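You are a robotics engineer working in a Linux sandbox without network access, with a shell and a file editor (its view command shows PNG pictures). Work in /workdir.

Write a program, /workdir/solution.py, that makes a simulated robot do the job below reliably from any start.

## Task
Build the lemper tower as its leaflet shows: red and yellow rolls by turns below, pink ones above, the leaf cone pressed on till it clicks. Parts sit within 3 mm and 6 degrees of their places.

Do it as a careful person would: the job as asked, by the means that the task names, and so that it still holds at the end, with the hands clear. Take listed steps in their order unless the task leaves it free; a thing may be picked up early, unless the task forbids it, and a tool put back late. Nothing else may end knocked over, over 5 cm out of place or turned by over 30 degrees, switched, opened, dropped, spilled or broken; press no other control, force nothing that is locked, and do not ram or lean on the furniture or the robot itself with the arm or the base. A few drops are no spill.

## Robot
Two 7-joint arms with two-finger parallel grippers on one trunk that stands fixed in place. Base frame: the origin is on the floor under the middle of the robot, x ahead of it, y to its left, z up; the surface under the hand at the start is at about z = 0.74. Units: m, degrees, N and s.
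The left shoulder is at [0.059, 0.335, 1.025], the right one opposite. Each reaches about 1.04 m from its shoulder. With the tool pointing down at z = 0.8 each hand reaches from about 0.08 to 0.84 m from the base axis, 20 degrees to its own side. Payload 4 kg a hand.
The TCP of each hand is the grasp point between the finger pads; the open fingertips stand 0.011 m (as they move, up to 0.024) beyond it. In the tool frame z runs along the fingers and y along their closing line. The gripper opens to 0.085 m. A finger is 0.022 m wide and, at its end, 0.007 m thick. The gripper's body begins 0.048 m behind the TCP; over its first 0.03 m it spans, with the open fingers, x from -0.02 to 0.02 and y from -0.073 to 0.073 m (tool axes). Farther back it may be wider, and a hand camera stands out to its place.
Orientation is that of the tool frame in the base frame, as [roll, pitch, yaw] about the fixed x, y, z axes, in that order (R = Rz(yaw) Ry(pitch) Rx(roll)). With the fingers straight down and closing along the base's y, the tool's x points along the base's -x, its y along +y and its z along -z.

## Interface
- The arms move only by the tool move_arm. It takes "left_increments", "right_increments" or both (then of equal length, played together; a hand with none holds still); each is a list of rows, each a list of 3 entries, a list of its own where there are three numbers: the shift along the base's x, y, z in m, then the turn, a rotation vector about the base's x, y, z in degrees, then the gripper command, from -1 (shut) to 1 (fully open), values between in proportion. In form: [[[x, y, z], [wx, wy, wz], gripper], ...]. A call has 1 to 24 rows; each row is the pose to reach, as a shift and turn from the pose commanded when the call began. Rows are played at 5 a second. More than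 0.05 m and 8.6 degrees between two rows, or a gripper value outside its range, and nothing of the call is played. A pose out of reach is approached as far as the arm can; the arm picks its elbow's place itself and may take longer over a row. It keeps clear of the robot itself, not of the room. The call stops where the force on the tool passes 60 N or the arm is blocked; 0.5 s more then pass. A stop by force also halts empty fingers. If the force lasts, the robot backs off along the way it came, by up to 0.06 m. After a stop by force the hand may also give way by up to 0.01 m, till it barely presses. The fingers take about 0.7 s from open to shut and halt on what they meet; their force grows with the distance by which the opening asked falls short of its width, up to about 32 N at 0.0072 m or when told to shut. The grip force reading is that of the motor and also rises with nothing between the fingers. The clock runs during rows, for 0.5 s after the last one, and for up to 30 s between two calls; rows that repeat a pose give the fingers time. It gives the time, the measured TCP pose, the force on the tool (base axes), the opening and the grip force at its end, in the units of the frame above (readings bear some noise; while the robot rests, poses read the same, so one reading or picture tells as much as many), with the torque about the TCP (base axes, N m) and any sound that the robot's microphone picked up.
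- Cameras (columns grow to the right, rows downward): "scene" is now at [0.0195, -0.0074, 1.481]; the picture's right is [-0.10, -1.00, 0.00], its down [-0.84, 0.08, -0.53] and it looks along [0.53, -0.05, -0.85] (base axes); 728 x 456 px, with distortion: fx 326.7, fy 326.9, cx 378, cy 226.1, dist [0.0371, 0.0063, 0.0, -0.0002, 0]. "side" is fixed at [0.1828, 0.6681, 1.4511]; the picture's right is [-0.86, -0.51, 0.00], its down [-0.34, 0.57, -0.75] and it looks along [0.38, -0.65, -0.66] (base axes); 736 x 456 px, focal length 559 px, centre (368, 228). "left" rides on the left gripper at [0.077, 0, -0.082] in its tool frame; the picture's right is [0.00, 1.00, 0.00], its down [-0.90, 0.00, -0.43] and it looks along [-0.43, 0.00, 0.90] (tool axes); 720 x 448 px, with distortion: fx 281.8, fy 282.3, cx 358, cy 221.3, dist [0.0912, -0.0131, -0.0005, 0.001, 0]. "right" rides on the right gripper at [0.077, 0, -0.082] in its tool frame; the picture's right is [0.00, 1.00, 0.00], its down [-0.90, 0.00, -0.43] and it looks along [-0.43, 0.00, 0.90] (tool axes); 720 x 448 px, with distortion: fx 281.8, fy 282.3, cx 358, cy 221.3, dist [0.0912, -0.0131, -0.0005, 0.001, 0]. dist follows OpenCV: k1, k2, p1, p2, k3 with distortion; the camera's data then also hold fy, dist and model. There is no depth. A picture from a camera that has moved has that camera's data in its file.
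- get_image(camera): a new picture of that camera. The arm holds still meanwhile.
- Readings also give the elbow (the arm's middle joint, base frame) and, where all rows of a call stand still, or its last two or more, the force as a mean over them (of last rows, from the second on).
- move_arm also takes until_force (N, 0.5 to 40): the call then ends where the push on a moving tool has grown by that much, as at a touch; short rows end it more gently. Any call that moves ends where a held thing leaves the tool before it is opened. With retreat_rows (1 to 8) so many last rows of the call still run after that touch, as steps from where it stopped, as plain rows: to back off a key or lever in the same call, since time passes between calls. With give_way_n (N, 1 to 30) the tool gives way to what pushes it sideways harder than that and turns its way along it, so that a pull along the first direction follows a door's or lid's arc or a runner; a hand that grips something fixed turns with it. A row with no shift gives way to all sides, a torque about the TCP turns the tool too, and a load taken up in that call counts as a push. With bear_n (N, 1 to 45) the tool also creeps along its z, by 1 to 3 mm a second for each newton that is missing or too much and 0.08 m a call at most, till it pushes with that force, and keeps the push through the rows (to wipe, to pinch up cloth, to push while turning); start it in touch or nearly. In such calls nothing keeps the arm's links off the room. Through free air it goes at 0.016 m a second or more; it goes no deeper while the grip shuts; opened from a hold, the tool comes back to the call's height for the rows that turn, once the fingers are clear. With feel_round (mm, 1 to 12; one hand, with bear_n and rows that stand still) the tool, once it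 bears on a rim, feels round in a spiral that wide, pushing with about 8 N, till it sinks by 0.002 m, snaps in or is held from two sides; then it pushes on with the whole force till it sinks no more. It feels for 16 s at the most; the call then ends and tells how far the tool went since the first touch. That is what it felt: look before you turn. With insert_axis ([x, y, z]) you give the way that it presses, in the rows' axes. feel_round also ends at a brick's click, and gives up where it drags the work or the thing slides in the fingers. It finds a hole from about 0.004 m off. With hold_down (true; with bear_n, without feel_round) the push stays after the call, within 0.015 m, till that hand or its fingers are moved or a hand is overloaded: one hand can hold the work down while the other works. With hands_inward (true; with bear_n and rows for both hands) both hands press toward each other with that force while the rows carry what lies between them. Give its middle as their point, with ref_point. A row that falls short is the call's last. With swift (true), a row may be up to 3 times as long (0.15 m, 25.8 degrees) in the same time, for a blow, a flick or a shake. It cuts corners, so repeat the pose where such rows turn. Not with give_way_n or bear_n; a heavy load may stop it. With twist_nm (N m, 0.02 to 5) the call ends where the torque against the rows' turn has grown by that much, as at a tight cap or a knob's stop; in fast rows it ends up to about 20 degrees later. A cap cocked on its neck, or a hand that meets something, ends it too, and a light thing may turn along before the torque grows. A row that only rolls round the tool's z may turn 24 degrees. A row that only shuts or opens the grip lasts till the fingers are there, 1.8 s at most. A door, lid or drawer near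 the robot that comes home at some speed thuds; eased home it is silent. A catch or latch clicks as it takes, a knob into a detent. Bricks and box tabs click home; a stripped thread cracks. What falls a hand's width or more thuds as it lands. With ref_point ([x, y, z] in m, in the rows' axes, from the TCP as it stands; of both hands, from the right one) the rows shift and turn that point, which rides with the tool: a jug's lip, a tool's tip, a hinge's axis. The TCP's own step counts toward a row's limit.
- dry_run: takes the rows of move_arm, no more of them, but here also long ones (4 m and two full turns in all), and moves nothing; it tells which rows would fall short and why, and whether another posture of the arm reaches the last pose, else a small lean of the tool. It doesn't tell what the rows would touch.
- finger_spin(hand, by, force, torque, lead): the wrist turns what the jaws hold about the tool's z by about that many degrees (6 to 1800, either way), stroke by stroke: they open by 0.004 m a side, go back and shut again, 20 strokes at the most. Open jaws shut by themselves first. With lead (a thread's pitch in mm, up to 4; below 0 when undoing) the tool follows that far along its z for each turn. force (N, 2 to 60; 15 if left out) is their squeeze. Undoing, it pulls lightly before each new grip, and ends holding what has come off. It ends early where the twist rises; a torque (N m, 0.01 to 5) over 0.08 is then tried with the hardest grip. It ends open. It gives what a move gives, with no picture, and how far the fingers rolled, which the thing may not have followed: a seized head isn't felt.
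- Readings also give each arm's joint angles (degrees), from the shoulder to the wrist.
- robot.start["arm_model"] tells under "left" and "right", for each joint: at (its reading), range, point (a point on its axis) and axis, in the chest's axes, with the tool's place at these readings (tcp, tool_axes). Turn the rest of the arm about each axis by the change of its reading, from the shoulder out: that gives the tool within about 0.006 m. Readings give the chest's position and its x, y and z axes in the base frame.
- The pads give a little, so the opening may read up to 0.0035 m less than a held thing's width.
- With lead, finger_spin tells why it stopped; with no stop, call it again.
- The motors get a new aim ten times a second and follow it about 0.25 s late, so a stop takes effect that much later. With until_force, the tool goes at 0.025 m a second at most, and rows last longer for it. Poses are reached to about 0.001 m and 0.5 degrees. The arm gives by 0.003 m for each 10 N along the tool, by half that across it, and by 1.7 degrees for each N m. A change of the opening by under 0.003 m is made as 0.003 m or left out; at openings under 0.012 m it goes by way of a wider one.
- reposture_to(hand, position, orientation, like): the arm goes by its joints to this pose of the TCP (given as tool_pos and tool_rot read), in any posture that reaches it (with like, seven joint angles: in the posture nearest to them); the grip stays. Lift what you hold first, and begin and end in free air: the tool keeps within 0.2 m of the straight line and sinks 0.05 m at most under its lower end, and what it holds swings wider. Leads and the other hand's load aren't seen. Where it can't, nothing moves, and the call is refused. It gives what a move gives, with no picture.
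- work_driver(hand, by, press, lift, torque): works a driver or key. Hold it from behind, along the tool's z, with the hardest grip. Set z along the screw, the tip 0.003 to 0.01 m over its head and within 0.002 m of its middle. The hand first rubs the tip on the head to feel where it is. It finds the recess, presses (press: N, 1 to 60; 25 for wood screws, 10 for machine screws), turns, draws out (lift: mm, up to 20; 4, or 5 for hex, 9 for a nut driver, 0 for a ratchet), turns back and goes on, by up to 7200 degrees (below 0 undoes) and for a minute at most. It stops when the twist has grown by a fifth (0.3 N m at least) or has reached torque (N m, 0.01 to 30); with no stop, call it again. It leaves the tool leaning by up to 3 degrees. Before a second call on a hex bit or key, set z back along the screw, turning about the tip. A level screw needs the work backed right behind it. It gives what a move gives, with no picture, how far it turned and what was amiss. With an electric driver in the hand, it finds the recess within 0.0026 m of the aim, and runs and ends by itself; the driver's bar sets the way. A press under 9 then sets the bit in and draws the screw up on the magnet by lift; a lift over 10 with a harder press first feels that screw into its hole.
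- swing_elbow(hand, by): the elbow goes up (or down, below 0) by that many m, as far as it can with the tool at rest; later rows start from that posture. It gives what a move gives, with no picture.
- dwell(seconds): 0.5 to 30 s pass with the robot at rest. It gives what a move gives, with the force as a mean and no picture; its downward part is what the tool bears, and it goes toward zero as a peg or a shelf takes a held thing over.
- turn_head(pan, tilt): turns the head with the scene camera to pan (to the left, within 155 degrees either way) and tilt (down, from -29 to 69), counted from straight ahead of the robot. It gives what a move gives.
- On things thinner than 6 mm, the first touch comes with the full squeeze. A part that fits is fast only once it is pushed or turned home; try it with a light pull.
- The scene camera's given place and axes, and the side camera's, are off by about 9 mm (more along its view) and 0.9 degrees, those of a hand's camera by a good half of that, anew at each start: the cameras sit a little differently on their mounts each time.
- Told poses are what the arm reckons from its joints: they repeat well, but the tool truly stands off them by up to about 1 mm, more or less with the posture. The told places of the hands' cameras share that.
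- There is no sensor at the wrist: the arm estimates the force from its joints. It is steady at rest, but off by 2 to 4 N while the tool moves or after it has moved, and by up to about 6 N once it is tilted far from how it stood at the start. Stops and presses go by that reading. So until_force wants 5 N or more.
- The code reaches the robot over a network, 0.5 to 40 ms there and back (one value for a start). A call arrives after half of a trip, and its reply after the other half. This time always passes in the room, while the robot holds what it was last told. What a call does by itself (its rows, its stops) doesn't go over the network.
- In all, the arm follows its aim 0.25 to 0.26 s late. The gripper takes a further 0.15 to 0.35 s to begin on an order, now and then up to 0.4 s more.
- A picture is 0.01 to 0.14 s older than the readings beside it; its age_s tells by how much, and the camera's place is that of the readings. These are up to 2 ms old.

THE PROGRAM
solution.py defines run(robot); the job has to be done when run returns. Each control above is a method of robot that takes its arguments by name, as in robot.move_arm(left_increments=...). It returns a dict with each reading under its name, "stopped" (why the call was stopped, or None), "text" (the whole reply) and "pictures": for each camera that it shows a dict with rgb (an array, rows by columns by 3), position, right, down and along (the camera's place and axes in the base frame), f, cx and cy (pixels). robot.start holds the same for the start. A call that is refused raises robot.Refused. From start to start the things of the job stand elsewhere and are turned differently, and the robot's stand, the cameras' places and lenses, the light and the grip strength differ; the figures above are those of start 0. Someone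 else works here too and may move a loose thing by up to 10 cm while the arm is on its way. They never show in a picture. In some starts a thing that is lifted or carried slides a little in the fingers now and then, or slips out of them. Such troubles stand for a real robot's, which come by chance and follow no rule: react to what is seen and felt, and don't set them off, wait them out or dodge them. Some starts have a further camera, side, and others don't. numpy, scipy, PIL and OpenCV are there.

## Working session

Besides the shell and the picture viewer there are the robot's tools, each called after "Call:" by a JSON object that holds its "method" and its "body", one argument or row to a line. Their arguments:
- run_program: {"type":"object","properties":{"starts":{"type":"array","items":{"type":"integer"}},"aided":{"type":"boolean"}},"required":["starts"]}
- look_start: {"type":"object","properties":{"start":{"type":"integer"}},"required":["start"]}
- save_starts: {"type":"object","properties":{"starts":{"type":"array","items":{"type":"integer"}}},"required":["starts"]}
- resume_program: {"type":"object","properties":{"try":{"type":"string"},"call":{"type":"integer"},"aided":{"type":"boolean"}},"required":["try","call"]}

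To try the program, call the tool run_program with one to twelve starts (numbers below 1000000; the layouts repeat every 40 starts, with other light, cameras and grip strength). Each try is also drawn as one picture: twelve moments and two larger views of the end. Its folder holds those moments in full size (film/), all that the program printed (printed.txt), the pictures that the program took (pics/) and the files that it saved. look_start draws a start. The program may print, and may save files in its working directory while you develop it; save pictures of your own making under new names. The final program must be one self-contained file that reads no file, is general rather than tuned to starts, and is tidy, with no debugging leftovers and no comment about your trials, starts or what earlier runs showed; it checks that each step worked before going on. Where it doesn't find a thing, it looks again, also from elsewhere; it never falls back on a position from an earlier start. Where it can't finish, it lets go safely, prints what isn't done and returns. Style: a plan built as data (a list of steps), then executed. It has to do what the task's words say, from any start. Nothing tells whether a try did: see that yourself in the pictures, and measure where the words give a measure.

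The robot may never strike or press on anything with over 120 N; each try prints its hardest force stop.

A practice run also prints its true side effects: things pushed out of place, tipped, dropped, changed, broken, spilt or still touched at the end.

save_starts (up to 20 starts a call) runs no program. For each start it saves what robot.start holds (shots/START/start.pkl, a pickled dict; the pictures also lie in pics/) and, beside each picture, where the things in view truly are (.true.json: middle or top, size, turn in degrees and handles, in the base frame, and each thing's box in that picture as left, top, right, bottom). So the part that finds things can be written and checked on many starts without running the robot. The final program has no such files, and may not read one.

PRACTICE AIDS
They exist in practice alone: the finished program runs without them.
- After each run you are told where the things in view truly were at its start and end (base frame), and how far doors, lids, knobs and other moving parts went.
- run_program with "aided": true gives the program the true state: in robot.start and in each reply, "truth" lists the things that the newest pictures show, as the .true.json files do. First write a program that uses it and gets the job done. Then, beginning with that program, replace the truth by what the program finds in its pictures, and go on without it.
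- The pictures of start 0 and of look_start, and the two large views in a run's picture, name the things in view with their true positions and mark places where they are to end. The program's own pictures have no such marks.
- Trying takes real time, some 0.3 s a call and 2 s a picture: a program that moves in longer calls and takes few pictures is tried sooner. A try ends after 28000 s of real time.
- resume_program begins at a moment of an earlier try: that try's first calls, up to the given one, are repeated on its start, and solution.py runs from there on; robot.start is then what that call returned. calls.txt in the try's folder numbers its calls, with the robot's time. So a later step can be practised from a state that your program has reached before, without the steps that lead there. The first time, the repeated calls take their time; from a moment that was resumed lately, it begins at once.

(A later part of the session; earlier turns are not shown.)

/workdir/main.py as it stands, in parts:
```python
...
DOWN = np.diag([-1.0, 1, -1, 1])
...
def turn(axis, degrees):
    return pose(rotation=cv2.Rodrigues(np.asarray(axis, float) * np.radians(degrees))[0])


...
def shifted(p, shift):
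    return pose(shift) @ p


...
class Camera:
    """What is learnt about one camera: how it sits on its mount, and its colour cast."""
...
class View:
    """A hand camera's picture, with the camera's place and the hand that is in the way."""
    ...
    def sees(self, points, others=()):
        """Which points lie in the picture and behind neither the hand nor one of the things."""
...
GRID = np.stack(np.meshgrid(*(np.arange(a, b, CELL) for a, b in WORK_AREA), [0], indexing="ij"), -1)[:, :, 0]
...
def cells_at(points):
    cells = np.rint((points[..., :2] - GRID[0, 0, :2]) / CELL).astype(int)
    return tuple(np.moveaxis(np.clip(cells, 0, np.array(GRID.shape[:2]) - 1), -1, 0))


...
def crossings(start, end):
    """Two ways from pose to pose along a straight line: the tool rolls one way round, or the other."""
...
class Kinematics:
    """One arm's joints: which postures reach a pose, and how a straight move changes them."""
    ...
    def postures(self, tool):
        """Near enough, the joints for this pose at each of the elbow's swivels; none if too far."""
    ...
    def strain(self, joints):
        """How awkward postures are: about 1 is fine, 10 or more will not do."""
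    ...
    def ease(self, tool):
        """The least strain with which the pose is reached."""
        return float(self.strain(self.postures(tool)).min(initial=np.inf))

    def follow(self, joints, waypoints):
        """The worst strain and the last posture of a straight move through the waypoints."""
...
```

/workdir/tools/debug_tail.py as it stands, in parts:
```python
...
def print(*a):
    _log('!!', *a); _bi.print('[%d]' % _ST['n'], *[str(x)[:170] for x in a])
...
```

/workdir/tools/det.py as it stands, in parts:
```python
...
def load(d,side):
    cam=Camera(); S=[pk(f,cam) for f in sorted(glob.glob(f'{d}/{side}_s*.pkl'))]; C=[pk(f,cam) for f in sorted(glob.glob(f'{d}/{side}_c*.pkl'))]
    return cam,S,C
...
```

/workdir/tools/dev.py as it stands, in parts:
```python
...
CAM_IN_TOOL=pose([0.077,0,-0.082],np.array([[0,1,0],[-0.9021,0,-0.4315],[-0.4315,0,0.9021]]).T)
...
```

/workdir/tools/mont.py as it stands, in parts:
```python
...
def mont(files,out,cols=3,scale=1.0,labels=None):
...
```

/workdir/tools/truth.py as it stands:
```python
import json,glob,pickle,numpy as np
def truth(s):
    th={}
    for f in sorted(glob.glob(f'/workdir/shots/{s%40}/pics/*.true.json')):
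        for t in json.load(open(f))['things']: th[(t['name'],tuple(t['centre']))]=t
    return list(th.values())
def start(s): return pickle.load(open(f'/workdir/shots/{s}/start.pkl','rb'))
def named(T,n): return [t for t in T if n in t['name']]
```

```bash
cd /workdir; cat src/50_arm.py src/60_plan.py; cat tools/debug_tail.py
```

```text
# -------------------------------------------------------------------------------------- arms

LENS = np.array([0.077, 0, -0.082])
GAZE = np.array([-0.4315, 0, 0.9021])
SWIVELS = np.arange(-45, 76, 10.0)
OPEN = 0.085


def between(start, end, share):
    step = turn(rotvec(start, end), share)[:3, :3]
    return pose(start[:3, 3] + share * (end[:3, 3] - start[:3, 3]), step @ start[:3, :3])


def crossings(start, end):
    """Two ways from pose to pose along a straight line: the tool rolls one way round, or the other."""
    a, b = start[:3, 2], end[:3, 2]
    lean = unit(np.cross(a, b)) * angle(a, b)
    roll = heading((inverse(turn(lean, 1) @ start) @ end)[:3, 0])
    for total in (roll, roll - np.copysign(360, roll)):
        shares = np.linspace(0, 1, 2 + int(abs(total) / 40))[1:]
        yield [pose(start[:3, 3] + s * (end[:3, 3] - start[:3, 3]),
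                    (turn(lean, s) @ start @ turn(Z, s * total))[:3, :3]) for s in shares]


def subdivide(start, waypoints, step, degrees):
    """Poses along the straight legs through the waypoints, no farther apart than step and degrees."""
    poses = []
    for end in waypoints:
        count = int(np.ceil(max(distance(start, end) / step, swing(start, end) / degrees, 0.01)))
        poses += [between(start, end, k / count) for k in range(1, count + 1)]
        start = end
    return poses


def zyz(matrices):
    """The z, y, z angles of rotations, with a positive middle one."""
    m = matrices
    return np.degrees(np.stack([np.arctan2(m[:, 1, 2], m[:, 0, 2]), np.arccos(np.clip(m[:, 2, 2], -1, 1)),
                                np.arctan2(m[:, 2, 1], -m[:, 2, 0])], 1))


class Kinematics:
    """One arm's joints: which postures reach a pose, and how a straight move changes them."""

    def __init__(self, start, side):
        model = start["arm_model"][side]
        chest = pose(start["chest position"], np.array(start["chest axes"]).T)
        self.rest, self.limits = np.array(model["at"]), np.array(model["range"])
        self.points = apply(chest, model["point"])
        self.axes = unit(np.array(model["axis"]) @ chest[:3, :3].T)
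        self.tool = chest @ pose(model["tcp"], np.array(model["tool_axes"]).T)
        self.outward = 1 if side == "left" else -1
        tool, points, axes = self.forward(np.zeros(7))
        self.shoulder = np.r_[points[0, :2], points[1, 2]]
        self.upper, self.fore, self.hand = np.diff([points[1, 2], points[3, 2], points[5, 2], tool[2, 3]])
        self.signs = np.sign(axes.sum(1))
        self.upright = tool[:3, :3]

    def forward(self, joints):
        """The tool's pose, and the joints' points and axes."""
        chain, points, axes = np.eye(4), [], []
        for point, axis, change in zip(self.points, self.axes, joints - self.rest):
            points.append(chain[:3, :3] @ point + chain[:3, 3])
            axes.append(chain[:3, :3] @ axis)
            link = turn(axis, change)
            link[:3, 3] = point - link[:3, :3] @ point
            chain = chain @ link
        return chain @ self.tool, np.array(points), np.array(axes)

    def postures(self, tool):
        """Near enough, the joints for this pose at each of the elbow's swivels; none if too far."""
        line = tool[:3, 3] - self.hand * tool[:3, 2] - self.shoulder
        span = np.linalg.norm(line)
        cosine = (self.upper ** 2 + span ** 2 - self.fore ** 2) / (2 * self.upper * span)
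        if cosine >= 1:
            return np.zeros((0, 7))
        out = unit(np.cross(Z, line))
        swivel = np.radians(SWIVELS)[:, None] * self.outward
        lift = np.cos(swivel) * np.cross(line / span, out) + np.sin(swivel) * out
        upper = cosine * line / span + np.sqrt(1 - cosine ** 2) * lift
        fore = unit(line - self.upper * upper)
        hinge = unit(np.cross(upper, fore)) * self.signs[3]
        first, second = (np.stack([np.cross(hinge, link), hinge, link], -1) for link in (upper, fore))
        bend = np.degrees(np.arccos((upper * fore).sum(1))) * self.signs[3]
        shoulder, wrist = zyz(first), zyz(second.transpose(0, 2, 1) @ tool[:3, :3] @ self.upright.T)
        for angles, sign in ((shoulder, self.signs[1]), (wrist, self.signs[5])):
            if sign < 0:
                angles[:] = angles * (1, -1, 1) + (180, 0, 180)
        return wrap(np.c_[shoulder, bend, wrist] * self.signs)

    def strain(self, joints):
        """How awkward postures are: about 1 is fine, 10 or more will not do."""
        margin = np.minimum(joints - self.limits[:, 0], self.limits[:, 1] - joints)
        near_limit = (np.maximum(0, 1 - margin / [30, 30, 30, 22, 30, 18, 25]) ** 2).sum(-1)
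        low_elbow = np.maximum(0, np.abs(joints[..., 1]) - 65) / 20
        wrist_in_line = np.maximum(0, 1 - np.abs(joints[..., 5]) / 25)
        askew = (joints[..., 2] + 30) / 75
        return 16 * near_limit + low_elbow ** 2 + 12 * wrist_in_line ** 2 + askew ** 2

    def ease(self, tool):
        """The least strain with which the pose is reached."""
        return float(self.strain(self.postures(tool)).min(initial=np.inf))

    def follow(self, joints, waypoints):
        """The worst strain and the last posture of a straight move through the waypoints."""
        joints, worst = np.array(joints, float), 0.0
        tool, points, axes = self.forward(joints)
        for aim in subdivide(tool, waypoints, 0.06, 15):
            for _ in range(6):
                gap = np.r_[aim[:3, 3] - tool[:3, 3], 0.3 * np.radians(rotvec(tool, aim))]
                if np.abs(gap).max() < 0.001:
                    break
                slopes = np.r_[np.cross(axes, tool[:3, 3] - points).T, 0.3 * axes.T]
                joints += np.degrees(slopes.T @ np.linalg.solve(slopes @ slopes.T + 2e-5 * np.eye(6), gap))
                tool, points, axes = self.forward(joints)
            else:
                return np.inf, joints
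            worst = max(worst, float(self.strain(joints)))
            if worst > 30:
                return np.inf, joints
        return worst, joints


class Arm:
    """One arm with its gripper and its camera. aim is the pose that it was last told."""

    def __init__(self, robot, side):
        self.robot, self.side = robot, side
        self.kinematics, self.camera = Kinematics(robot.start, side), Camera()
        self.outward = self.kinematics.outward
        self.grip, self.calibrated = OPEN, False
        self.take(robot.start)
        self.aim = self.tool

    def take(self, reply):
        """Keeps the readings of a reply."""
        def reading(name):
            return np.array(reply[f"{self.side}_{name}"], float)
        self.reply = reply
        self.tool = pose(reading("tool_pos"), Rotation.from_euler("xyz", reading("tool_rot"), True).as_matrix())
        self.joints, self.force = reading("joint angles"), reading("force")
        self.opening, self.squeeze = float(reading("opening")), float(reading("grip_force"))

    def play(self, poses, **options):
        """One call of move_arm; returns why it ended early, or None."""
        grip = float(np.clip(2 * self.grip / OPEN - 1, -1, 1))
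        rows = [[(p[:3, 3] - self.aim[:3, 3]).tolist(), rotvec(self.aim, p).tolist(), grip] for p in poses]
        self.take(self.robot.move_arm(**{f"{self.side}_increments": rows}, **options))
        stopped = self.reply["stopped"]
        if not stopped and (distance(self.tool, poses[-1]) > 0.006 or swing(self.tool, poses[-1]) > 3):
            stopped = "it fell short of the pose"
        self.aim = self.tool if stopped else between(poses[-1], self.tool, 0.3)
        return stopped

    def move(self, waypoints, step=0.04, **options):
        """Goes straight through the waypoints; returns why it was stopped, or None."""
        poses = [self.aim] + subdivide(self.aim, waypoints, step, 7.5)
        poses = [between(poses[0], poses[1], 0.35), *poses[1:-1], between(poses[-2], poses[-1], 0.7), poses[-1], poses[-1]]
        while poses:
            count = int(np.ceil(len(poses) / np.ceil(len(poses) / 22)))
            stopped = self.play(poses[:count], **options)
            if stopped:
                return stopped
            poses = poses[count:]
        return None

    def go(self, waypoints, **options):
        """Like move, for a way that has to be free."""
        stopped = self.move(waypoints, **options)
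        if stopped:
            raise Trouble(f"the {self.side} arm was stopped: {stopped}")

        self.grip = opening
        return self.play([self.aim] * 4)

    def reposture(self, target):
        """Goes by its joints to the pose, in the posture that suits it best."""
        postures = self.kinematics.postures(target)
        angles = Rotation.from_matrix(target[:3, :3]).as_euler("xyz", degrees=True)
        try:
            self.take(self.robot.reposture_to(
                hand=self.side, position=target[:3, 3].tolist(), orientation=angles.tolist(),
                like=postures[np.argmin(self.kinematics.strain(postures))].tolist()))
        except self.robot.Refused as refusal:
            raise Trouble(f"the {self.side} arm cannot change its posture: {refusal}")
        self.aim = self.tool

    def look(self):
        picture = self.robot.get_image(camera=self.side)["pictures"][self.side]
        return View(picture, self.camera, self.tool, self.opening)


def gaze_at(point, yaw, pitch, away):
    """The tool's pose for a look at the point from that far away; at pitch 25 it is straight down."""
    tool = turn(Z, yaw) @ turn(Y, pitch) @ DOWN
    return shifted(tool, point - tool[:3, :3] @ (LENS + away * GAZE))


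# ---------------------------------------------------------------------------- planning moves

Body = namedtuple("Body", "boxes points")
Hold = namedtuple("Hold", "cost place tool")
Move = namedtuple("Move", "cost arm grip pick put final")
Route = namedtuple("Route", "strain joints waypoints")
LEAST_GAP, TRAVEL_GAP, STANDOFF, ROBOT_FRONT = 0.002, 0.016, 0.06, 0.17
MOST_STRAIN, STAGING_COST = 11, 7


@lru_cache(None)
def hand_body(closed, opened):
    """The room that the hand takes while it goes from one opening to the other."""
    a, b = gripper_boxes(closed), gripper_boxes(opened)
    boxes = np.stack([np.minimum(a[:, 0], b[:, 0]), np.maximum(a[:, 1], b[:, 1])], 1)
    return Body(boxes, np.concatenate([box_points(*box, 0.008 if k < 4 else 0.02) for k, box in enumerate(boxes)]))


@lru_cache(None)
def load_body(shape):
    return Body(np.array([(shape.corners.min(0), shape.corners.max(0))]), shape.corners[::2])


def backed(tool, by):
    return tool @ pose(-by * Z)


def raised(place, z):
    return shifted(place, max(0, z - place[2, 3]) * Z)


class Obstacles:
    """The terrain and the things that a hand and its load have to keep clear of."""

    def __init__(self, terrain, things):
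        self.terrain = terrain
        self.points = np.concatenate([np.zeros((0, 3))] + [apply(t.pose, t.shape.solid) for t in things])

    def gap(self, place, body):
        """The body's distance from the nearest obstacle, up to 0.03."""
        points = apply(place, body.points)
        ground = self.terrain.heights[cells_at(points)] if self.terrain else BOARD_Z
        gap = min(0.03, (points[:, 2] - ground).min(), points[:, 0].min() - ROBOT_FRONT)
        if gap > 0:
            near = self.points[self.points[:, 2] > points[:, 2].min() - gap]
            near = apply(inverse(place), near)
            near = near[((near > body.boxes[:, 0].min(0) - gap) & (near < body.boxes[:, 1].max(0) + gap)).all(1)]
            outside = np.maximum(np.maximum(body.boxes[:, :1] - near, near - body.boxes[:, 1:]), 0)
            gap = np.sqrt((outside ** 2).sum(-1).min(initial=gap ** 2))
        return gap

    def clear(self, start, waypoints, bodies, margin):
        """Whether the way keeps the margin for each body; they are given with their poses in the tool frame."""
        return all(self.gap(tool @ offset, body) >= margin
                   for tool in subdivide(start, waypoints, 0.02, 10) for offset, body in bodies)

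    def route(self, arm, joints, start, end, hand, load=()):
        """The lowest way up, across and down that is clear and suits the arm, or None."""
        bodies, routes = [(np.eye(4), hand)], []
        for way in range(2):
            for z in max(start[2, 3], end[2, 3]) + np.r_[0:0.33:0.015]:
                first = raised(start, z)
                across = list(crossings(first, raised(end, z)))[way]
                if self.clear(first, [first, *across], [*bodies, *load], TRAVEL_GAP):
                    waypoints = [first, *across, end]
                    strain, last = arm.kinematics.follow(joints, waypoints)
                    if strain < max(MOST_STRAIN, arm.kinematics.strain(joints) + 1) and all(
                            self.clear(a, [b], bodies, LEAST_GAP / 2) for a, b in ((start, first), (across[-1], end))):
                        routes.append(Route(strain, last, waypoints))
                    break
            if routes:
                return routes[0]
        return None


class Planner:
    """Finds how to bring one thing to a goal: in one move, or by way of free spots on the table."""

    def __init__(self, arms, terrain, thing, others):
        self.arms, self.terrain, self.thing, self.others = arms, terrain, thing, others
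        self.shape, self.obstacles = thing.shape, Obstacles(terrain, others)

    def holds(self, place, grips=None):
        """For each arm and grip, the best way to hold the thing as it lies at this place."""
        best = {}
        for twin, (k, grip) in product(self.shape.twins, enumerate(grips or self.shape.grips)):
            tool = place @ twin @ grip.tool
            if tool[2, 2] > -0.4 or abs(tool[2, 1]) > 0.45:
                continue
            gap = self.obstacles.gap(tool, hand_body(grip.width, grip.opening))
            if gap < LEAST_GAP:
                continue
            cost = grip.cost + (0.005 / gap) ** 2 + 6 * (1 + tool[2, 2]) + 8 * tool[2, 1] ** 2
            for rank, arm in enumerate(self.arms):
                strain = arm.kinematics.ease(tool)
                if strain < MOST_STRAIN - 3 and cost + strain + rank < best.get((arm, k), (np.inf,))[0]:
                    best[arm, k] = Hold(cost + strain + rank, place @ twin, tool)
        return best

    def spots(self, near):
        """A few free, level spots, well away from the table's edge."""
        terrain = self.terrain
        room = ndimage.distance_transform_edt(~(terrain.taken | footprints(self.others, 0))) * CELL
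        level = ~grown(terrain.board, 0.04) | ~grown(~terrain.board, 0.04)
        usable = level & (room > self.shape.size + 0.01) & ~grown(~terrain.table, 0.048)
        worth = np.minimum(room, 0.10) - 0.12 * np.linalg.norm(GRID[..., :2] - near[:2], axis=-1)
        worth -= 0.3 * np.maximum(0, np.abs(GRID[..., 0] - 0.45) - 0.1)
        for _ in range(4):
            if usable.any():
                cell = np.unravel_index(np.argmax(np.where(usable, worth, -np.inf)), worth.shape)
                usable &= np.linalg.norm(GRID - GRID[cell], axis=-1) > 0.13
                yield GRID[cell] + terrain.support[cell] * Z

    def stages(self, near):
        """The poses in which the thing may be put down for a while."""
        for spot, rest in product(self.spots(near), self.shape.rests[:self.shape.steady]):
            upright = rest[2, 2] > 0.99 and len(self.shape.twins) >= 12
            for yaw in [0] if upright else np.arange(0, self.shape.period, 30):
                yield lying(self.shape, turn(Z, yaw) @ rest, spot)

    def moves(self, goal, patient):
        """The first moves of the ways to the goal, or to any free spot, the best ones first.

        Unless patient, only the easy moves that lead straight to the goal.
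        """
        here, there = self.holds(self.thing.pose), {} if goal is None else self.holds(goal)
        direct = [Move(here[key].cost + there[key].cost, key[0], self.shape.grips[key[1]], here[key], there[key], True)
                  for key in here if key in there]
        if not patient or not here or not (there or goal is None):
            return sorted((move for move in direct if move.cost < 10), key=lambda move: move.cost)
        near = self.thing.middle if goal is None else (self.thing.middle + goal[:3, 3]) / 2
        stages = [self.holds(place) for place in self.stages(near)]
        to_go, values = {key: hold.cost for key, hold in there.items()}, np.zeros(len(stages))
        for _ in range(3 if there else 0):
            values = [STAGING_COST + min((hold.cost + to_go.get(key, np.inf) for key, hold in stage.items()),
                                         default=np.inf) for stage in stages]
            for stage, value in zip(stages, values):
                for key, hold in stage.items():
                    to_go[key] = min(to_go.get(key, np.inf), hold.cost + value)
        staged = [Move(here[key].cost + hold.cost + value, key[0], self.shape.grips[key[1]], here[key], hold, False)
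                  for stage, value in zip(stages, values) if value < np.inf
                  for key, hold in stage.items() if key in here]
        return sorted(staged + [move for move in direct if move.cost >= 10], key=lambda move: move.cost)[:60]

    def carry(self, arm, joints, start, end, grip, inside, rise):
        """The way for the held thing from one tool pose to rise above another, or None."""
        hand = hand_body(grip.width, grip.width)
        entry = shifted(end, rise * Z)
        route = self.obstacles.route(arm, joints, start, entry, hand, [(inside, load_body(self.shape))])
        if route and self.obstacles.clear(entry, [end], [(np.eye(4), hand)], LEAST_GAP / 2):
            if arm.kinematics.follow(route.joints, [end, backed(end, STANDOFF)])[0] < MOST_STRAIN:
                return route
        return None

    def works(self, move, rise):
        """Whether the hand gets in, across and out again."""
        kinematics, hand = move.arm.kinematics, [(np.eye(4), hand_body(move.grip.opening, move.grip.opening))]
        postures = kinematics.postures(move.pick.tool)
        joints = postures[np.argmin(kinematics.strain(postures))]
        return (kinematics.ease(backed(move.pick.tool, STANDOFF)) < MOST_STRAIN - 3
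                and all(self.obstacles.clear(hold.tool, [backed(hold.tool, STANDOFF)], hand, LEAST_GAP)
                        for hold in (move.pick, move.put))
                and self.carry(move.arm, joints, move.pick.tool, move.put.tool, move.grip,
                               inverse(move.grip.tool), rise) is not None)




import pickle as _pk, time as _time, traceback as _tb, builtins as _bi, re as _re
_LOG, _REC, _ST = [], [], {'n': 0, 'pic': 0, 't': 0}
def _log(*a):
    _LOG.append('[%d p%d] ' % (_ST['n'], _ST['pic']) + ' '.join(str(x) for x in a))
def print(*a):
    _log('!!', *a); _bi.print('[%d]' % _ST['n'], *[str(x)[:170] for x in a])
def _p(p): return '(%.4f %.4f %.4f t%.1f h%.1f)' % (*p[:3, 3], tilt(p), heading(p[:3, 0]))
def _d(a, b): return 'd%s r%s' % (((b[:3, 3] - a[:3, 3]) * 1000).round(1), rotvec(a, b).round(1))
class _Rob:
    def __init__(self, r): self._r, self.start, self.Refused = r, r.start, r.Refused
    def __getattr__(self, name):
        def call(**kw):
            rep = getattr(self._r, name)(**kw); _ST['n'] += 1
            lite = dict(rep); lite['pictures'] = {k: {a: b for a, b in v.items() if a != 'rgb'} for k, v in rep.get('pictures', {}).items()}
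            _REC.append((name, kw, lite))
            if name == 'get_image': _ST['pic'] += 1
            if name == 'reposture_to': _log('reposture', kw['hand'])
            opts = {k: v for k, v in kw.items() if 'increments' not in k}
            if name == 'move_arm':
                side = 'left' if 'left_increments' in kw else 'right'; _ST['t'] = rep['t']
                extra = [l for l in rep['text'].split('\n') if not _re.match(r'(t:|left|right|chest|head)', l)]
                if opts or rep['stopped'] or extra:
                    _log(' move', opts, rep[side + '_tool_pos'], 'F', rep[side + '_force'], 'op', rep[side + '_opening'], rep[side + '_grip_force'], (rep['stopped'] or '')[:70], ' '.join(e for e in extra if not e.startswith('stopped'))[:250])
            return rep
        return call
def _wrap(cls, name, show):
    f = getattr(cls, name) if cls else globals()[name]
    def g(*a, **k):
        pre = show(a, k, None, True); r = f(*a, **k); s = show(a, k, (r, pre), False)
        if s: _log(name, s)
        return r
    setattr(cls, name, g) if cls else globals().__setitem__(name, g)
_DEPTH = [0]
_search0, _fit0 = search, fit
def search(shape, views, others, wanted, floor):
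    _DEPTH[0] += 1; r = _search0(shape, views, others, wanted, floor); _DEPTH[0] -= 1
    _log('search', shape.name, len(views), 'views ->', [_p(t.pose) for t in r]); return r
def fit(things, views, *a, **k):
    r = _fit0(things, views, *a, **k)
    if not _DEPTH[0]: _log('  fit', things[0].shape.name, len(things), 'v%d' % len(views), _d(things[0].pose, r[0]), 'share %.2f' % r[1], 'mount %s' % (k['camera'].mount[:3, 3] * 1000).round(1) if k.get('camera') else '')
    return r
_wrap(None, 'identify', lambda a, k, r, pre: None if pre else '%s %s %.2f' % (a[0].name, _p(r[0][0]), r[0][1]))
_wrap(None, 'refine', lambda a, k, r, pre: None if pre or _DEPTH[0] else '%s %.2f' % (_p(r[0][0]), r[0][1]))
_wrap(Workplace, 'forget', lambda a, k, r, pre: None if pre else a[1].shape.name + _p(a[1].pose))
_wrap(Builder, 'close', lambda a, k, r, pre: None if pre else 'op %.4f squeeze %.1f' % (a[1].opening, a[1].squeeze))
_wrap(Builder, 'check', lambda a, k, r, pre: None if pre or not a[2] else 'OK %s %s misfit %.2f' % (a[1].shape.name, _d(a[0].goal(a[2]), a[1].pose)[:-1].split(' r')[0], misfit(a[1].shape, a[1].pose, a[0].goal(a[2]))))
def _mv(m):
    f = lambda t: '(%.3f %.3f %.3f lean %.0f cam %.0f)' % (*t[:3, 3], 180 - tilt(t), heading(t[:3, 0]))
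    return '%s cost %.1f w%.0f %s->%s %s' % (m.arm.side, m.cost, m.grip.width * 1000, f(m.pick.tool), f(m.put.tool), '' if m.final else 'STAGE tilt %.0f' % tilt(m.put.place))
_wrap(Builder, 'choose', lambda a, k, r, pre: None if pre else ('== ' + r[0][0].shape.name + ' ' + _mv(r[0][1]) if r[0] else 'none'))
_run0 = run
def run(robot):
    t0 = _time.time()
    try:
        _run0(_Rob(robot))
    except BaseException:
        _log(_tb.format_exc()); _bi.print(_tb.format_exc()[-600:])
    finally:
        open('log.txt', 'w').write('\n'.join(_LOG) + '\n')
        _pk.dump(({k: v for k, v in robot.start.items() if k != 'pictures'}, _REC), open('rec.pkl', 'wb'))
        _bi.print('pics %d real %.0fs' % (_ST['pic'], _time.time() - t0))
```

```bash
cd /workdir; ls runs/007_start2 runs/007_start2/film runs/007_start2/pics | head -120; cat view/summ.txt | head -30; cat tools/dev.py tools/mont.py
```

```text
runs/007_start2:
calls.txt
film
film.png
log.txt
pics
printed.txt
rec.pkl
solution.py

runs/007_start2/film:
00_0s.png
01_35s.png
02_59s.png
03_81s.png
04_107s.png
05_131s.png
06_153s.png
07_184s.png
08_217s.png
09_256s.png
10_303s.png
11_353s.png

runs/007_start2/pics:
000_left.json
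000_left.png
000_right.json
000_right.png
000_scene.json
000_scene.png
000_side.json
000_side.png
005_left.json
005_left.png
009_left.json
009_left.png
012_left.json
012_left.png
014_left.json
014_left.png
017_left.json
017_left.png
019_left.json
019_left.png
022_left.json
022_left.png
024_left.json
024_left.png
030_left.json
030_left.png
037_right.json
037_right.png
040_right.json
040_right.png
042_right.json
042_right.png
049_right.json
049_right.png
052_right.json
052_right.png
057_right.json
057_right.png
060_right.json
060_right.png
062_right.json
062_right.png
065_right.json
065_right.png
073_left.json
073_left.png
080_left.json
080_left.png
086_left.json
086_left.png
088_left.json
088_left.png
096_left.json
096_left.png
101_left.json
101_left.png
104_left.json
104_left.png
112_left.json
112_left.png
117_left.json
117_left.png
119_left.json
119_left.png
125_left.json
125_left.png
131_left.json
131_left.png
133_left.json
133_left.png
140_left.json
140_left.png
145_left.json
145_left.png
149_left.json
149_left.png
155_left.json
155_left.png
161_left.json
161_left.png
163_left.json
163_left.png
170_left.json
170_left.png
176_left.json
176_left.png
178_left.json
178_left.png
184_left.json
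184_left.png
== start 0
   bamboo spacer        [0.39, -0.504, 0.778] [0.026, 0.025, 0.058] yaw 103.0 tilt 0 [0.749, 0.807] 
   leaf cone            [0.559, -0.486, 0.762] [0.041, 0.041, 0.075] yaw -28.0 tilt 108 [0.726, 0.797] 
   pink party roll      [0.369, 0.274, 0.766] [0.038, 0.06, 0.034] yaw 29.0 tilt 0 [0.749, 0.783] 
   pink party roll      [0.48, 0.179, 0.766] [0.038, 0.06, 0.034] yaw -96.0 tilt 0 [0.749, 0.783] 
   pink party roll      [0.56, 0.092, 0.766] [0.038, 0.06, 0.034] yaw -90.0 tilt 0 [0.749, 0.783] 
   red party roll       [0.395, 0.097, 0.766] [0.038, 0.06, 0.034] yaw -89.0 tilt 0 [0.749, 0.783] 
   red party roll       [0.502, 0.262, 0.766] [0.038, 0.06, 0.034] yaw 44.0 tilt 0 [0.749, 0.783] 
   red party roll       [0.563, 0.177, 0.766] [0.038, 0.06, 0.034] yaw -96.0 tilt 0 [0.749, 0.783] 
   tower base           [0.472, -0.09, 0.816] [0.235, 0.235, 0.134] yaw -92.0 tilt 0 [0.749, 0.883] 
   tower leaflet        [0.761, 0.063, 0.873] [0.42, 0.193, 0.265] yaw -97.0 tilt 0 [0.74, 1.005] 
   tower parts board    [0.472, -0.09, 0.744] [0.86, 0.245, 0.009] yaw -92.0 tilt 0 [0.74, 0.749] 
   upper tier           [0.517, -0.326, 0.773] [0.182, 0.179, 0.048] yaw 83.0 tilt 0 [0.749, 0.797] 
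   yellow party roll    [0.316, 0.194, 0.759] [0.038, 0.06, 0.034] yaw -25.0 tilt 90 [0.74, 0.778] 
   yellow party roll    [0.478, 0.095, 0.766] [0.038, 0.06, 0.034] yaw -90.0 tilt 0 [0.749, 0.783] 
   yellow party roll    [0.579, 0.323, 0.766] [0.038, 0.06, 0.034] yaw 170.0 tilt 0 [0.749, 0.783] 
== start 1
   bamboo spacer        [0.601, -0.313, 0.752] [0.026, 0.025, 0.058] yaw 87.0 tilt 90 [0.735, 0.77] 
   leaf cone            [0.474, -0.268, 0.762] [0.041, 0.041, 0.075] yaw 165.0 tilt 108 [0.731, 0.793] 
   pink party roll      [0.356, 0.518, 0.766] [0.038, 0.06, 0.034] yaw -46.0 tilt 0 [0.749, 0.783] 
   pink party roll      [0.436, 0.377, 0.766] [0.038, 0.06, 0.034] yaw 54.0 tilt 0 [0.749, 0.783] 
   pink party roll      [0.549, 0.286, 0.766] [0.038, 0.06, 0.034] yaw 17.0 tilt 0 [0.749, 0.783] 
   red party roll       [0.347, 0.28, 0.766] [0.038, 0.06, 0.034] yaw -61.0 tilt 0 [0.749, 0.783] 
   red party roll       [0.459, 0.466, 0.766] [0.038, 0.06, 0.034] yaw -89.0 tilt 0 [0.749, 0.783] 
   red party roll       [0.554, 0.375, 0.766] [0.038, 0.06, 0.034] yaw -128.0 tilt 0 [0.749, 0.783] 
   tower base           [0.453, 0.111, 0.816] [0.235, 0.235, 0.134] yaw -91.0 tilt 0 [0.749, 0.883] 
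   tower parts board    [0.453, 0.111, 0.744] [0.86, 0.245, 0.009] yaw -91.0 tilt 0 [0.74, 0.749] 
   upper tier           [0.448, -0.129, 0.773] [0.182, 0.179, 0.048] yaw -91.0 tilt 0 [0.749, 0.797] 
   yellow party roll    [0.338, 0.373, 0.766] [0.038, 0.06, 0.034] yaw 123.0 tilt 0 [0.749, 0.783] 
   yellow party roll    [0.456, 0.296, 0.766] [0.038, 0.06, 0.034] yaw -89.0 tilt 0 [0.749, 0.783] 
import sys,pickle,numpy as np,cv2
sys.path[:0]=['/workdir','/workdir/tools']
import main as M
from main import *
from mont import mont
from truth import *
np.set_printoptions(precision=4,suppress=True,linewidth=200)
CAM_IN_TOOL=pose([0.077,0,-0.082],np.array([[0,1,0],[-0.9021,0,-0.4315],[-0.4315,0,0.9021]]).T)
PAL=np.array([(90,160,255),(120,70,30),(230,220,130),(0,200,0),(255,0,0),(255,200,0),(255,100,255),(255,255,255),(0,0,0)],float)
def classpic(v): 
    m=v.maps[...,:8]/255.; return np.clip(m@PAL[:8],0,255).astype(np.uint8)[...,::-1].copy()
def bgr(v): return np.clip(v.rgb,0,255).astype(np.uint8)[...,::-1].copy()
def mkview(pic,cam,hand=True,opening=0.085):
    v=View(pic,cam,None,opening)
    v.tool=v.told@inverse(CAM_IN_TOOL)
    return v
def pk(f,cam):
    r=pickle.load(open(f,'rb')); return mkview(list(r['pictures'].values())[0],cam,True,r.get('opening',0.085))
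def draw(v,shape,place,sc=4,pad=12,reach=2,others=(),box=None):
    pts,n,t,w=find_edges(v,shape,place,reach,others); uv=v.project(apply(place,pts))
    allp=v.project(apply(place,shape.corners))
    x0,y0=np.maximum(allp.min(0)-pad,0).astype(int); x1,y1=np.minimum(allp.max(0)+pad,v.size).astype(int)
    if x1<=x0 or y1<=y0: return np.zeros((10,10,3),np.uint8)
    if box: sc=box/max(x1-x0,y1-y0)
    im=cv2.resize(bgr(v)[y0:y1,x0:x1],None,fx=sc,fy=sc,interpolation=cv2.INTER_CUBIC)
    f=lambda p:tuple(((p-[x0,y0]+0.5)*sc*16).astype(int))
    for a,b,c in zip(uv,t,w):
        if c>0.15: cv2.line(im,f(a),f(b),(255,0,0),1,cv2.LINE_AA,4)
        cv2.circle(im,f(a),20,(255,255,0) if c>0.15 else (0,0,255),-1,cv2.LINE_AA,4)
    return im
def fit_dims(mk,cls,names,groups,iters=3,reach=2,verbose=True):
    """groups: list of [place, views, give]; refines class attributes `names` of cls"""
    from scipy.optimize import least_squares
    from scipy.spatial import cKDTree
    def get(n): return getattr(cls,n[0])[n[1]] if isinstance(n,tuple) else getattr(cls,n)
    def put(n,v):
        if isinstance(n,tuple): l=list(getattr(cls,n[0])); l[n[1]]=v; setattr(cls,n[0],tuple(l))
        else: setattr(cls,n,v)
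    for it in range(iters):
        sh=mk(); data=[]
        for gi,g in enumerate(groups):
            for v in g[1]:
                p,n,t,w=find_edges(v,sh,g[0],reach,()); k=w>0.15; data.append((gi,v,n[k],t[k],w[k]))
        x0=np.array([get(n) for n in names]); sc=np.where(x0>0.5,x0*0.05,0.0005)
        P0=[g[0].copy() for g in groups]
        def place(x,gi):
            d=x[len(names)+6*gi:][:6]*np.r_[[5e-4]*3,[0.01]*3]*(np.array(groups[gi][2])>0); m=twist(d); return pose(P0[gi][:3,3]+m[:3,3],m[:3,:3]@P0[gi][:3,:3])
        def res(x):
            for n,v in zip(names,x0+x[:len(names)]*sc): put(n,float(v))
            sh=mk(); out=[x*0.05]
            for gi,v,n,t,w in data:
                P=place(x,gi); e=sh.edges(apply(inverse(P),v.eye)); uv,a,o=(v.project(apply(P,e.points+1e-4*q)) for q in (0,e.along,e.outward))
                nn=unit(a-uv)[:,::-1]*(1,-1); nn*=np.sign(((o-uv)*nn).sum(1))[:,None]
                _,j=cKDTree(np.c_[uv,nn*6]).query(np.c_[t,n*6]); out.append(np.sqrt(w)*((t-uv[j])*nn[j]).sum(1))
            return np.concatenate(out)
        x=np.zeros(len(names)+6*len(groups))
        for k in range(3):
            r=res(x); J=np.stack([np.clip(res(x+0.2*e)-res(x-0.2*e),-1,1)/0.4 for e in np.eye(len(x))],1); W=1/(1+(r/0.6)**2)
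            x-=np.linalg.solve(J.T@(J*W[:,None])+1e-3*np.eye(len(x)),J.T@(W*r))
        r=res(x)
        for gi,g in enumerate(groups): g[0]=place(x,gi)
    if verbose: print(cls.__name__,{n:round(get(n),5) for n in names},'med|r|',np.median(abs(r)).round(3))
def rpy(p): return Rotation.from_matrix(p[:3,:3]).as_euler('xyz',degrees=True).round(2)
import cv2,sys,numpy as np
def mont(files,out,cols=3,scale=1.0,labels=None):
    ims=[cv2.imread(f) if isinstance(f,str) else f for f in files]
    h=int(max(i.shape[0] for i in ims)*scale); w=int(max(i.shape[1] for i in ims)*scale)
    rows=(len(ims)+cols-1)//cols
    M=np.zeros((rows*h,cols*w,3),np.uint8)
    for k,i in enumerate(ims):
        i=cv2.resize(i,None,fx=scale,fy=scale,interpolation=cv2.INTER_AREA if scale<1 else cv2.INTER_CUBIC)[:h,:w]
        if labels: cv2.putText(i,str(labels[k]),(5,22),0,0.7,(0,0,255),2)
        M[k//cols*h:k//cols*h+i.shape[0],k%cols*w:k%cols*w+i.shape[1]]=i
    cv2.imwrite(out,M)
if __name__=='__main__':
    out=sys.argv[1]; cols=int(sys.argv[2]); sc=float(sys.argv[3])
    mont(sys.argv[4:],out,cols,sc,[f[-22:] for f in sys.argv[4:]])
```

```bash
cd /workdir; ls runs/007_start2/pics/*.png | tail -4; python3 tools/mont.py view/a.png 2 1 $(ls runs/007_start2/pics/*.png | tail -4)
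```

```text
runs/007_start2/pics/170_left.png
runs/007_start2/pics/176_left.png
runs/007_start2/pics/178_left.png
runs/007_start2/pics/184_left.png
```

View /workdir/view/a.png

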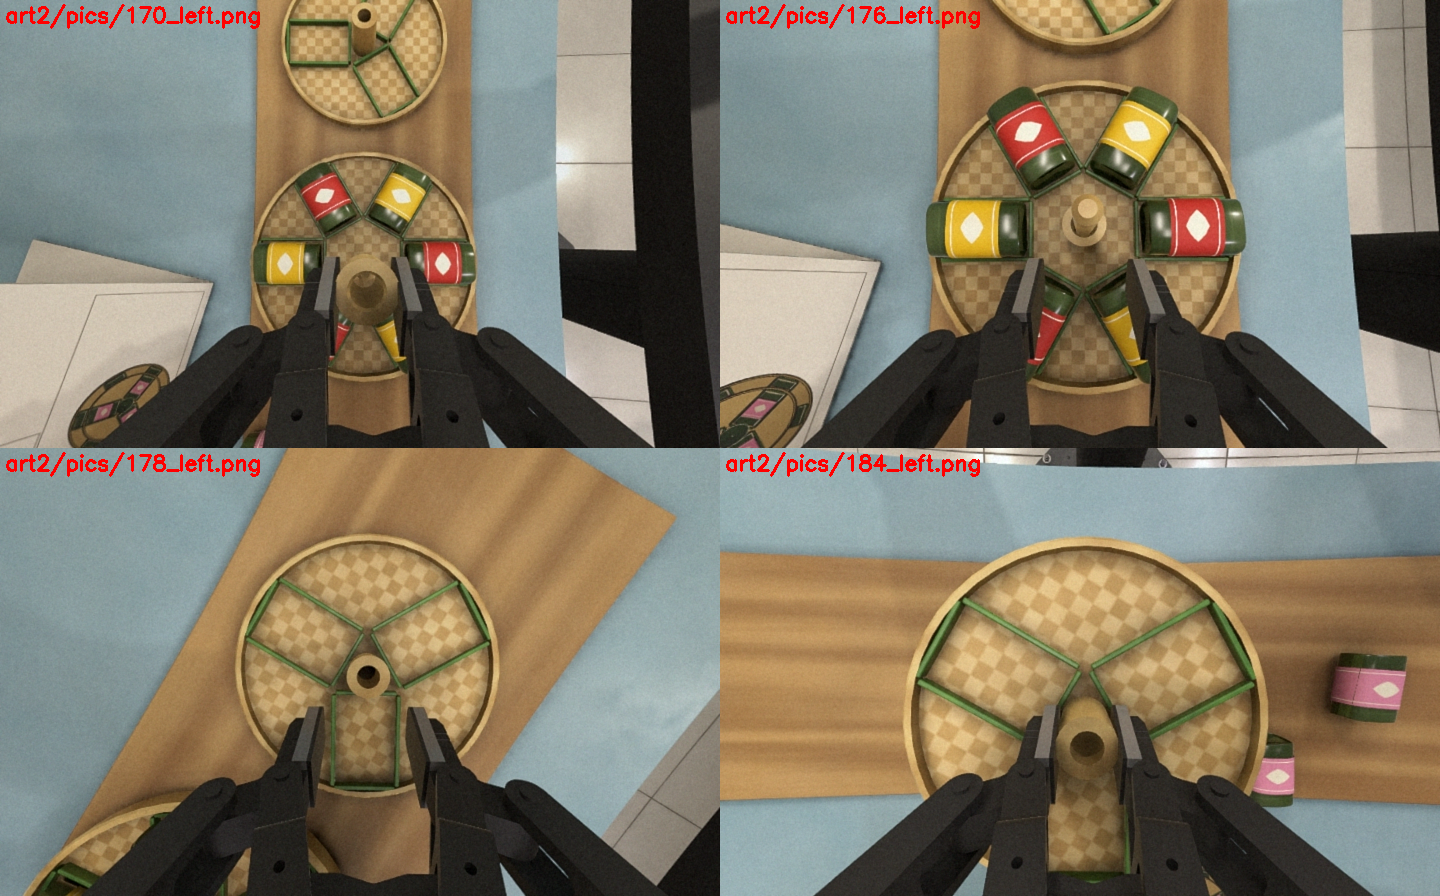

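View /workdir/runs/007_start2/film.png

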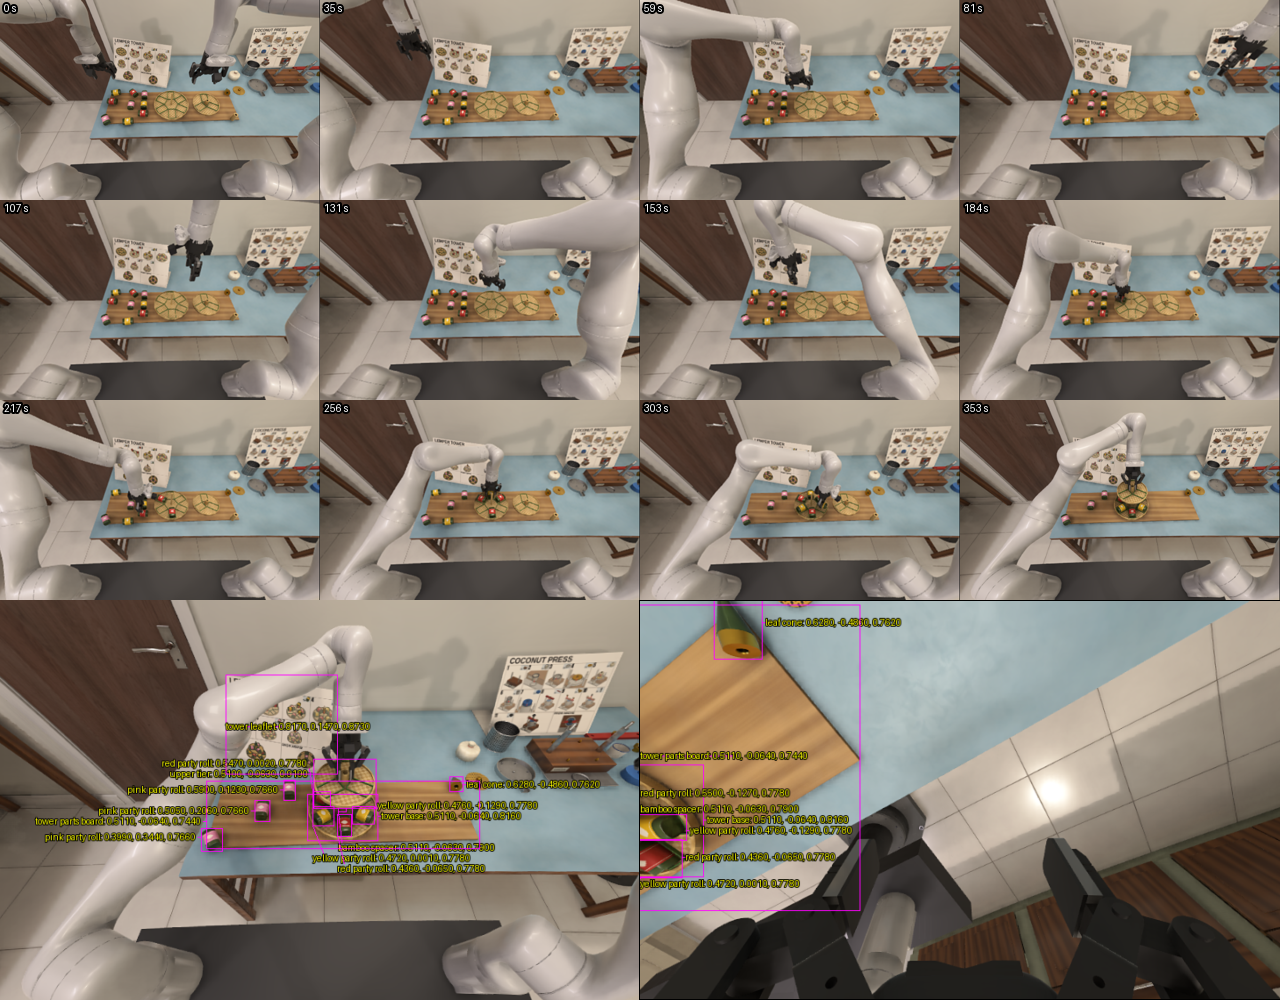

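```bash
cd /workdir; grep -A2 "== start 2$" view/summ.txt; cat > tools/t_survey.py <<'EOF'
import sys; sys.path[:0]=['/workdir/tools']
from dev import *
st,rec=pickle.load(open('runs/007_start2/rec.pkl','rb'))
k=Kinematics(st,'left')
class A: pass
a=A(); a.outward=1
def hp(x,y,yaw,pitch,z=1.05): return shifted(turn(Z,yaw)@turn(Y,pitch)@DOWN,(x,y,z))
for seq in ([(0.42,0.02,-15,0),(0.38,0.30,-15,0),(0.50,0.50,-90,0),(0.62,0.33,-180,0),(0.55,0.30,-270,0)],
            [(0.42,0.02,-30,0),(0.43,0.30,-30,8),(0.50,0.50,-90,0),(0.62,0.33,-180,0),(0.55,0.30,-270,0)],
            [(0.42,0.02,-20,0),(0.44,0.30,-20,12),(0.50,0.50,-90,0),(0.62,0.33,-180,0),(0.55,0.30,-270,0)]):
    P=[hp(*s) for s in seq]
    print([round(k.ease(p),1) for p in P])
    for Q in (P,P[::-1]):
        ps=k.postures(Q[0]); j=ps[np.argmin(k.strain(ps))]
        for p,q in zip(Q,Q[1:]):
            w,j=k.follow(j,next(crossings(p,q))); print('  ',round(w,1),j.round(0))
print(k.limits)
EOF
python3 tools/t_survey.py
```

```text
== start 2
   bamboo spacer        [0.4, -0.448, 0.778] [0.026, 0.025, 0.058] yaw -129.0 tilt 0 [0.749, 0.807] 
   leaf cone            [0.63, -0.483, 0.762] [0.041, 0.041, 0.075] yaw -21.0 tilt 108 [0.731, 0.793] 
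[0.0, 0.9, 0.0, 0.0, 0.0]
   inf [-15.   3. -22. 103.   1.  74. 188.]
   inf [-19.   6. -20. 100.   2.  74. 206.]
   inf [-20.   9. -20.  97.   3.  75. 221.]
   inf [-21.  11. -22.  95.   4.  75. 233.]
   0.1 [-3. 36. -6. 55.  4. 89. -2.]
   0.4 [-11.  22.  15.  78.  -6.  80. -64.]
   9.9 [  20.    2.   16.  104.   -1.   74. -169.]
   inf [  30.    8.    8.   97.   -1.   75. -186.]
[0.1, 0.7, 0.0, 0.0, 0.0]
   inf [-26.  20. -46.  88.  16.  86. 188.]
   inf [-32.  21. -48.  88.  17.  85. 202.]
   inf [-35.  23. -50.  86.  20.  85. 216.]
   inf [-35.  25. -53.  84.  23.  86. 228.]
   0.1 [-3. 36. -6. 55.  4. 89. -2.]
   0.4 [-11.  22.  15.  78.  -6.  80. -64.]
   0.6 [  22.   15.   20.   90.   -1.   83. -152.]
   inf [  47.   23.   10.   77.   -4.   81. -187.]
[0.0, 1.2, 0.0, 0.0, 0.0]
   inf [-10.  21. -25.  83.  10.  90. 185.]
   inf [-16.  21. -26.  83.  11.  88. 201.]
   inf [-19.  22. -28.  82.  13.  87. 217.]
   inf [-20.  23. -31.  81.  16.  87. 229.]
   0.1 [-3. 36. -6. 55.  4. 89. -2.]
   0.4 [-11.  22.  15.  78.  -6.  80. -64.]
   2.9 [  23.   19.   23.   84.   -4.   89. -160.]
   inf [  46.   21.   16.   81.   -6.   82. -189.]
[[-175.  175.]
 [-126.  126.]
 [-175.  175.]
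 [   2.  145.]
 [-175.  175.]
 [-117.  117.]
 [-175.  175.]]
```

```bash
cd /workdir; cat > tools/t_survey.py <<'EOF'
import sys,re; sys.path[:0]=['/workdir/tools']
from dev import *
st,rec=pickle.load(open('runs/007_start2/rec.pkl','rb'))
k=Kinematics(st,'left')
def hp(x,y,yaw,pitch,z=1.05,s=1): return shifted(turn(Z,yaw*s)@turn(Y,pitch)@DOWN,(x,y*s,z))
def vv(tool):
    c=tool@CAM_IN_TOOL
    return View(dict(position=c[:3,3],right=c[:3,0],down=c[:3,1],along=c[:3,2],f=281.8,cx=358,cy=221,dist=[.09,-.013,0,0,0],rgb=np.zeros((448,720,3))+100),Camera(),tool,.085)
pts=np.array([[float(x) for x in m] for m in re.findall(r'(?:roll|cone|spacer|tier)\s+\[([-\d.]+), ([-\d.]+), ([-\d.]+)\]',open('view/summ.txt').read())])
print(pts.min(0),pts.max(0))
ims=[]
for seq in ([(0.42,0.02,-15,0),(0.38,0.30,-15,0),(0.50,0.50,-90,0),(0.62,0.33,-180,0),(0.55,0.30,-270,0)],
            [(0.42,0.02,-15,0),(0.43,0.34,-55,8),(0.50,0.52,-115,0),(0.62,0.33,-190,0),(0.50,0.30,-270,0)],
            [(0.44,0.02,-15,5),(0.45,0.36,-50,10),(0.50,0.52,-120,0),(0.60,0.36,-190,5),(0.48,0.28,-265,0)]):
    P=[hp(*s) for s in seq]
    print([round(k.ease(p),1) for p in P])
    for Q in (P,P[::-1]):
        ps=k.postures(Q[0]); j=ps[np.argmin(k.strain(ps))]; o=[]
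        for p,q in zip(Q,Q[1:]):
            w,j=k.follow(j,next(crossings(p,q))); o.append((round(w,1),j[6].round(0)))
        print(o)
    V=[vv(hp(*s,s=sg)) for s in seq for sg in (1,-1)]
    G=(GRID+0.76*Z).reshape(-1,3)
    n=sum(v.sees(G)*(np.linalg.norm(G-v.eye,axis=1)<0.55) for v in V).reshape(GRID.shape[:2])
    m=sum(v.sees(pts)*(np.linalg.norm(pts-v.eye,axis=1)<0.55) for v in V); print('views per part',np.bincount(m))
    im=cv2.applyColorMap((np.minimum(n,5)*50).astype(np.uint8),cv2.COLORMAP_VIRIDIS); im[cells_at(pts)]=(0,0,255)
    ims.append(cv2.resize(im[::-1,::-1],None,fx=1.6,fy=1.6,interpolation=0))
mont(ims,'view/a.png',3)
EOF
python3 tools/t_survey.py
```

```text
[ 0.275 -0.552  0.752] [0.727 0.548 0.786]
[0.0, 0.9, 0.0, 0.0, 0.0]
[(inf, np.float64(188.0)), (inf, np.float64(206.0)), (inf, np.float64(221.0)), (inf, np.float64(233.0))]
[(0.1, np.float64(-2.0)), (0.4, np.float64(-64.0)), (9.9, np.float64(-169.0)), (inf, np.float64(-186.0))]
views per part [  0   2   5  50 152 108 163]
[0.0, 0.0, 0.0, 0.0, 0.0]
[(inf, np.float64(195.0)), (inf, np.float64(213.0)), (inf, np.float64(230.0)), (inf, np.float64(243.0))]
[(0.0, np.float64(5.0)), (0.2, np.float64(-40.0)), (0.3, np.float64(-128.0)), (inf, np.float64(-193.0))]
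views per part [  0   2   1  36 194 106 141]
[0.0, 0.0, 0.0, 0.0, 0.0]
[(inf, np.float64(194.0)), (inf, np.float64(212.0)), (inf, np.float64(227.0)), (inf, np.float64(240.0))]
[(0.0, np.float64(7.0)), (0.1, np.float64(-37.0)), (0.2, np.float64(-131.0)), (inf, np.float64(-191.0))]
views per part [  0   1   1  40 159 155 124]
```

View /workdir/view/a.png

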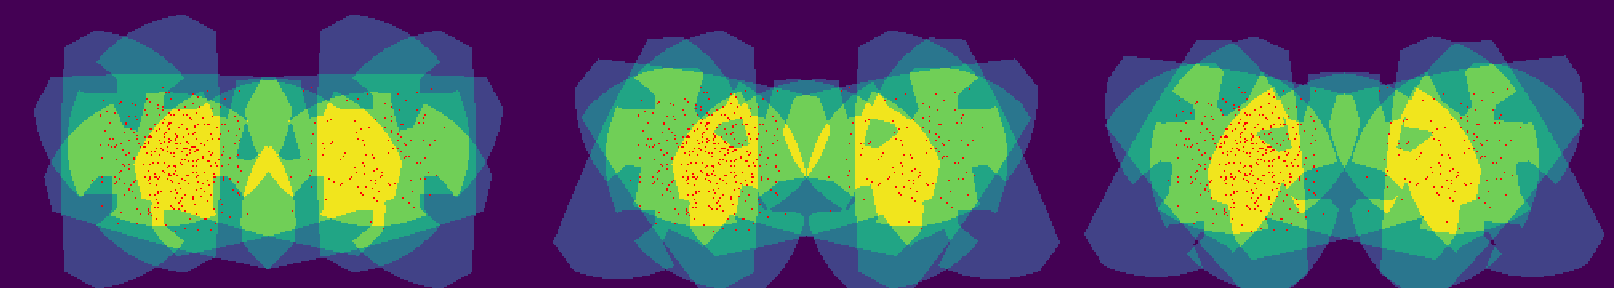

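```bash
cd /workdir; python3 - <<'EOF'
import re
s=open('tools/t_survey.py').read()
a=s.index('for seq in'); b=s.index('    P=[hp')
s=s[:a]+'''for seq in ([(0.42,0.02,15,0),(0.38,0.30,15,0),(0.50,0.50,90,0),(0.62,0.33,180,0),(0.55,0.30,270,0)],
            [(0.42,0.02,5,0),(0.43,0.30,30,8),(0.50,0.50,100,0),(0.62,0.33,180,0),(0.52,0.28,265,0)],
            [(0.44,0.02,0,5),(0.44,0.30,35,10),(0.50,0.50,105,0),(0.60,0.36,180,5),(0.50,0.28,265,0)]):
'''+s[b:]
open('tools/t_survey.py','w').write(s)
EOF
python3 tools/t_survey.py | sed 's/np.float64//g'
```

```text
[ 0.275 -0.552  0.752] [0.727 0.548 0.786]
[0.0, 0.5, 0.0, 0.0, 0.0]
[(1.8, (158.0)), (0.1, (110.0)), (0.3, (5.0)), (0.7, (-81.0))]
[(0.0, (-17.0)), (0.3, (80.0)), (0.9, (115.0)), (0.8, (94.0))]
views per part [  0   0  25  78 156 209  12]
[0.0, 0.0, 0.0, 0.0, 0.0]
[(0.0, (145.0)), (0.2, (101.0)), (0.3, (5.0)), (0.7, (-80.0))]
[(0.1, (-17.0)), (0.3, (70.0)), (0.7, (105.0)), (0.7, (99.0))]
views per part [  0   2  16 108  94 229  31]
[0.0, 0.0, 0.0, 0.0, 0.0]
[(0.0, (142.0)), (0.2, (98.0)), (0.4, (10.0)), (0.7, (-80.0))]
[(0.1, (-17.0)), (0.3, (65.0)), (0.7, (101.0)), (0.7, (107.0))]
views per part [  0   4  15 104  90 230  37]
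```

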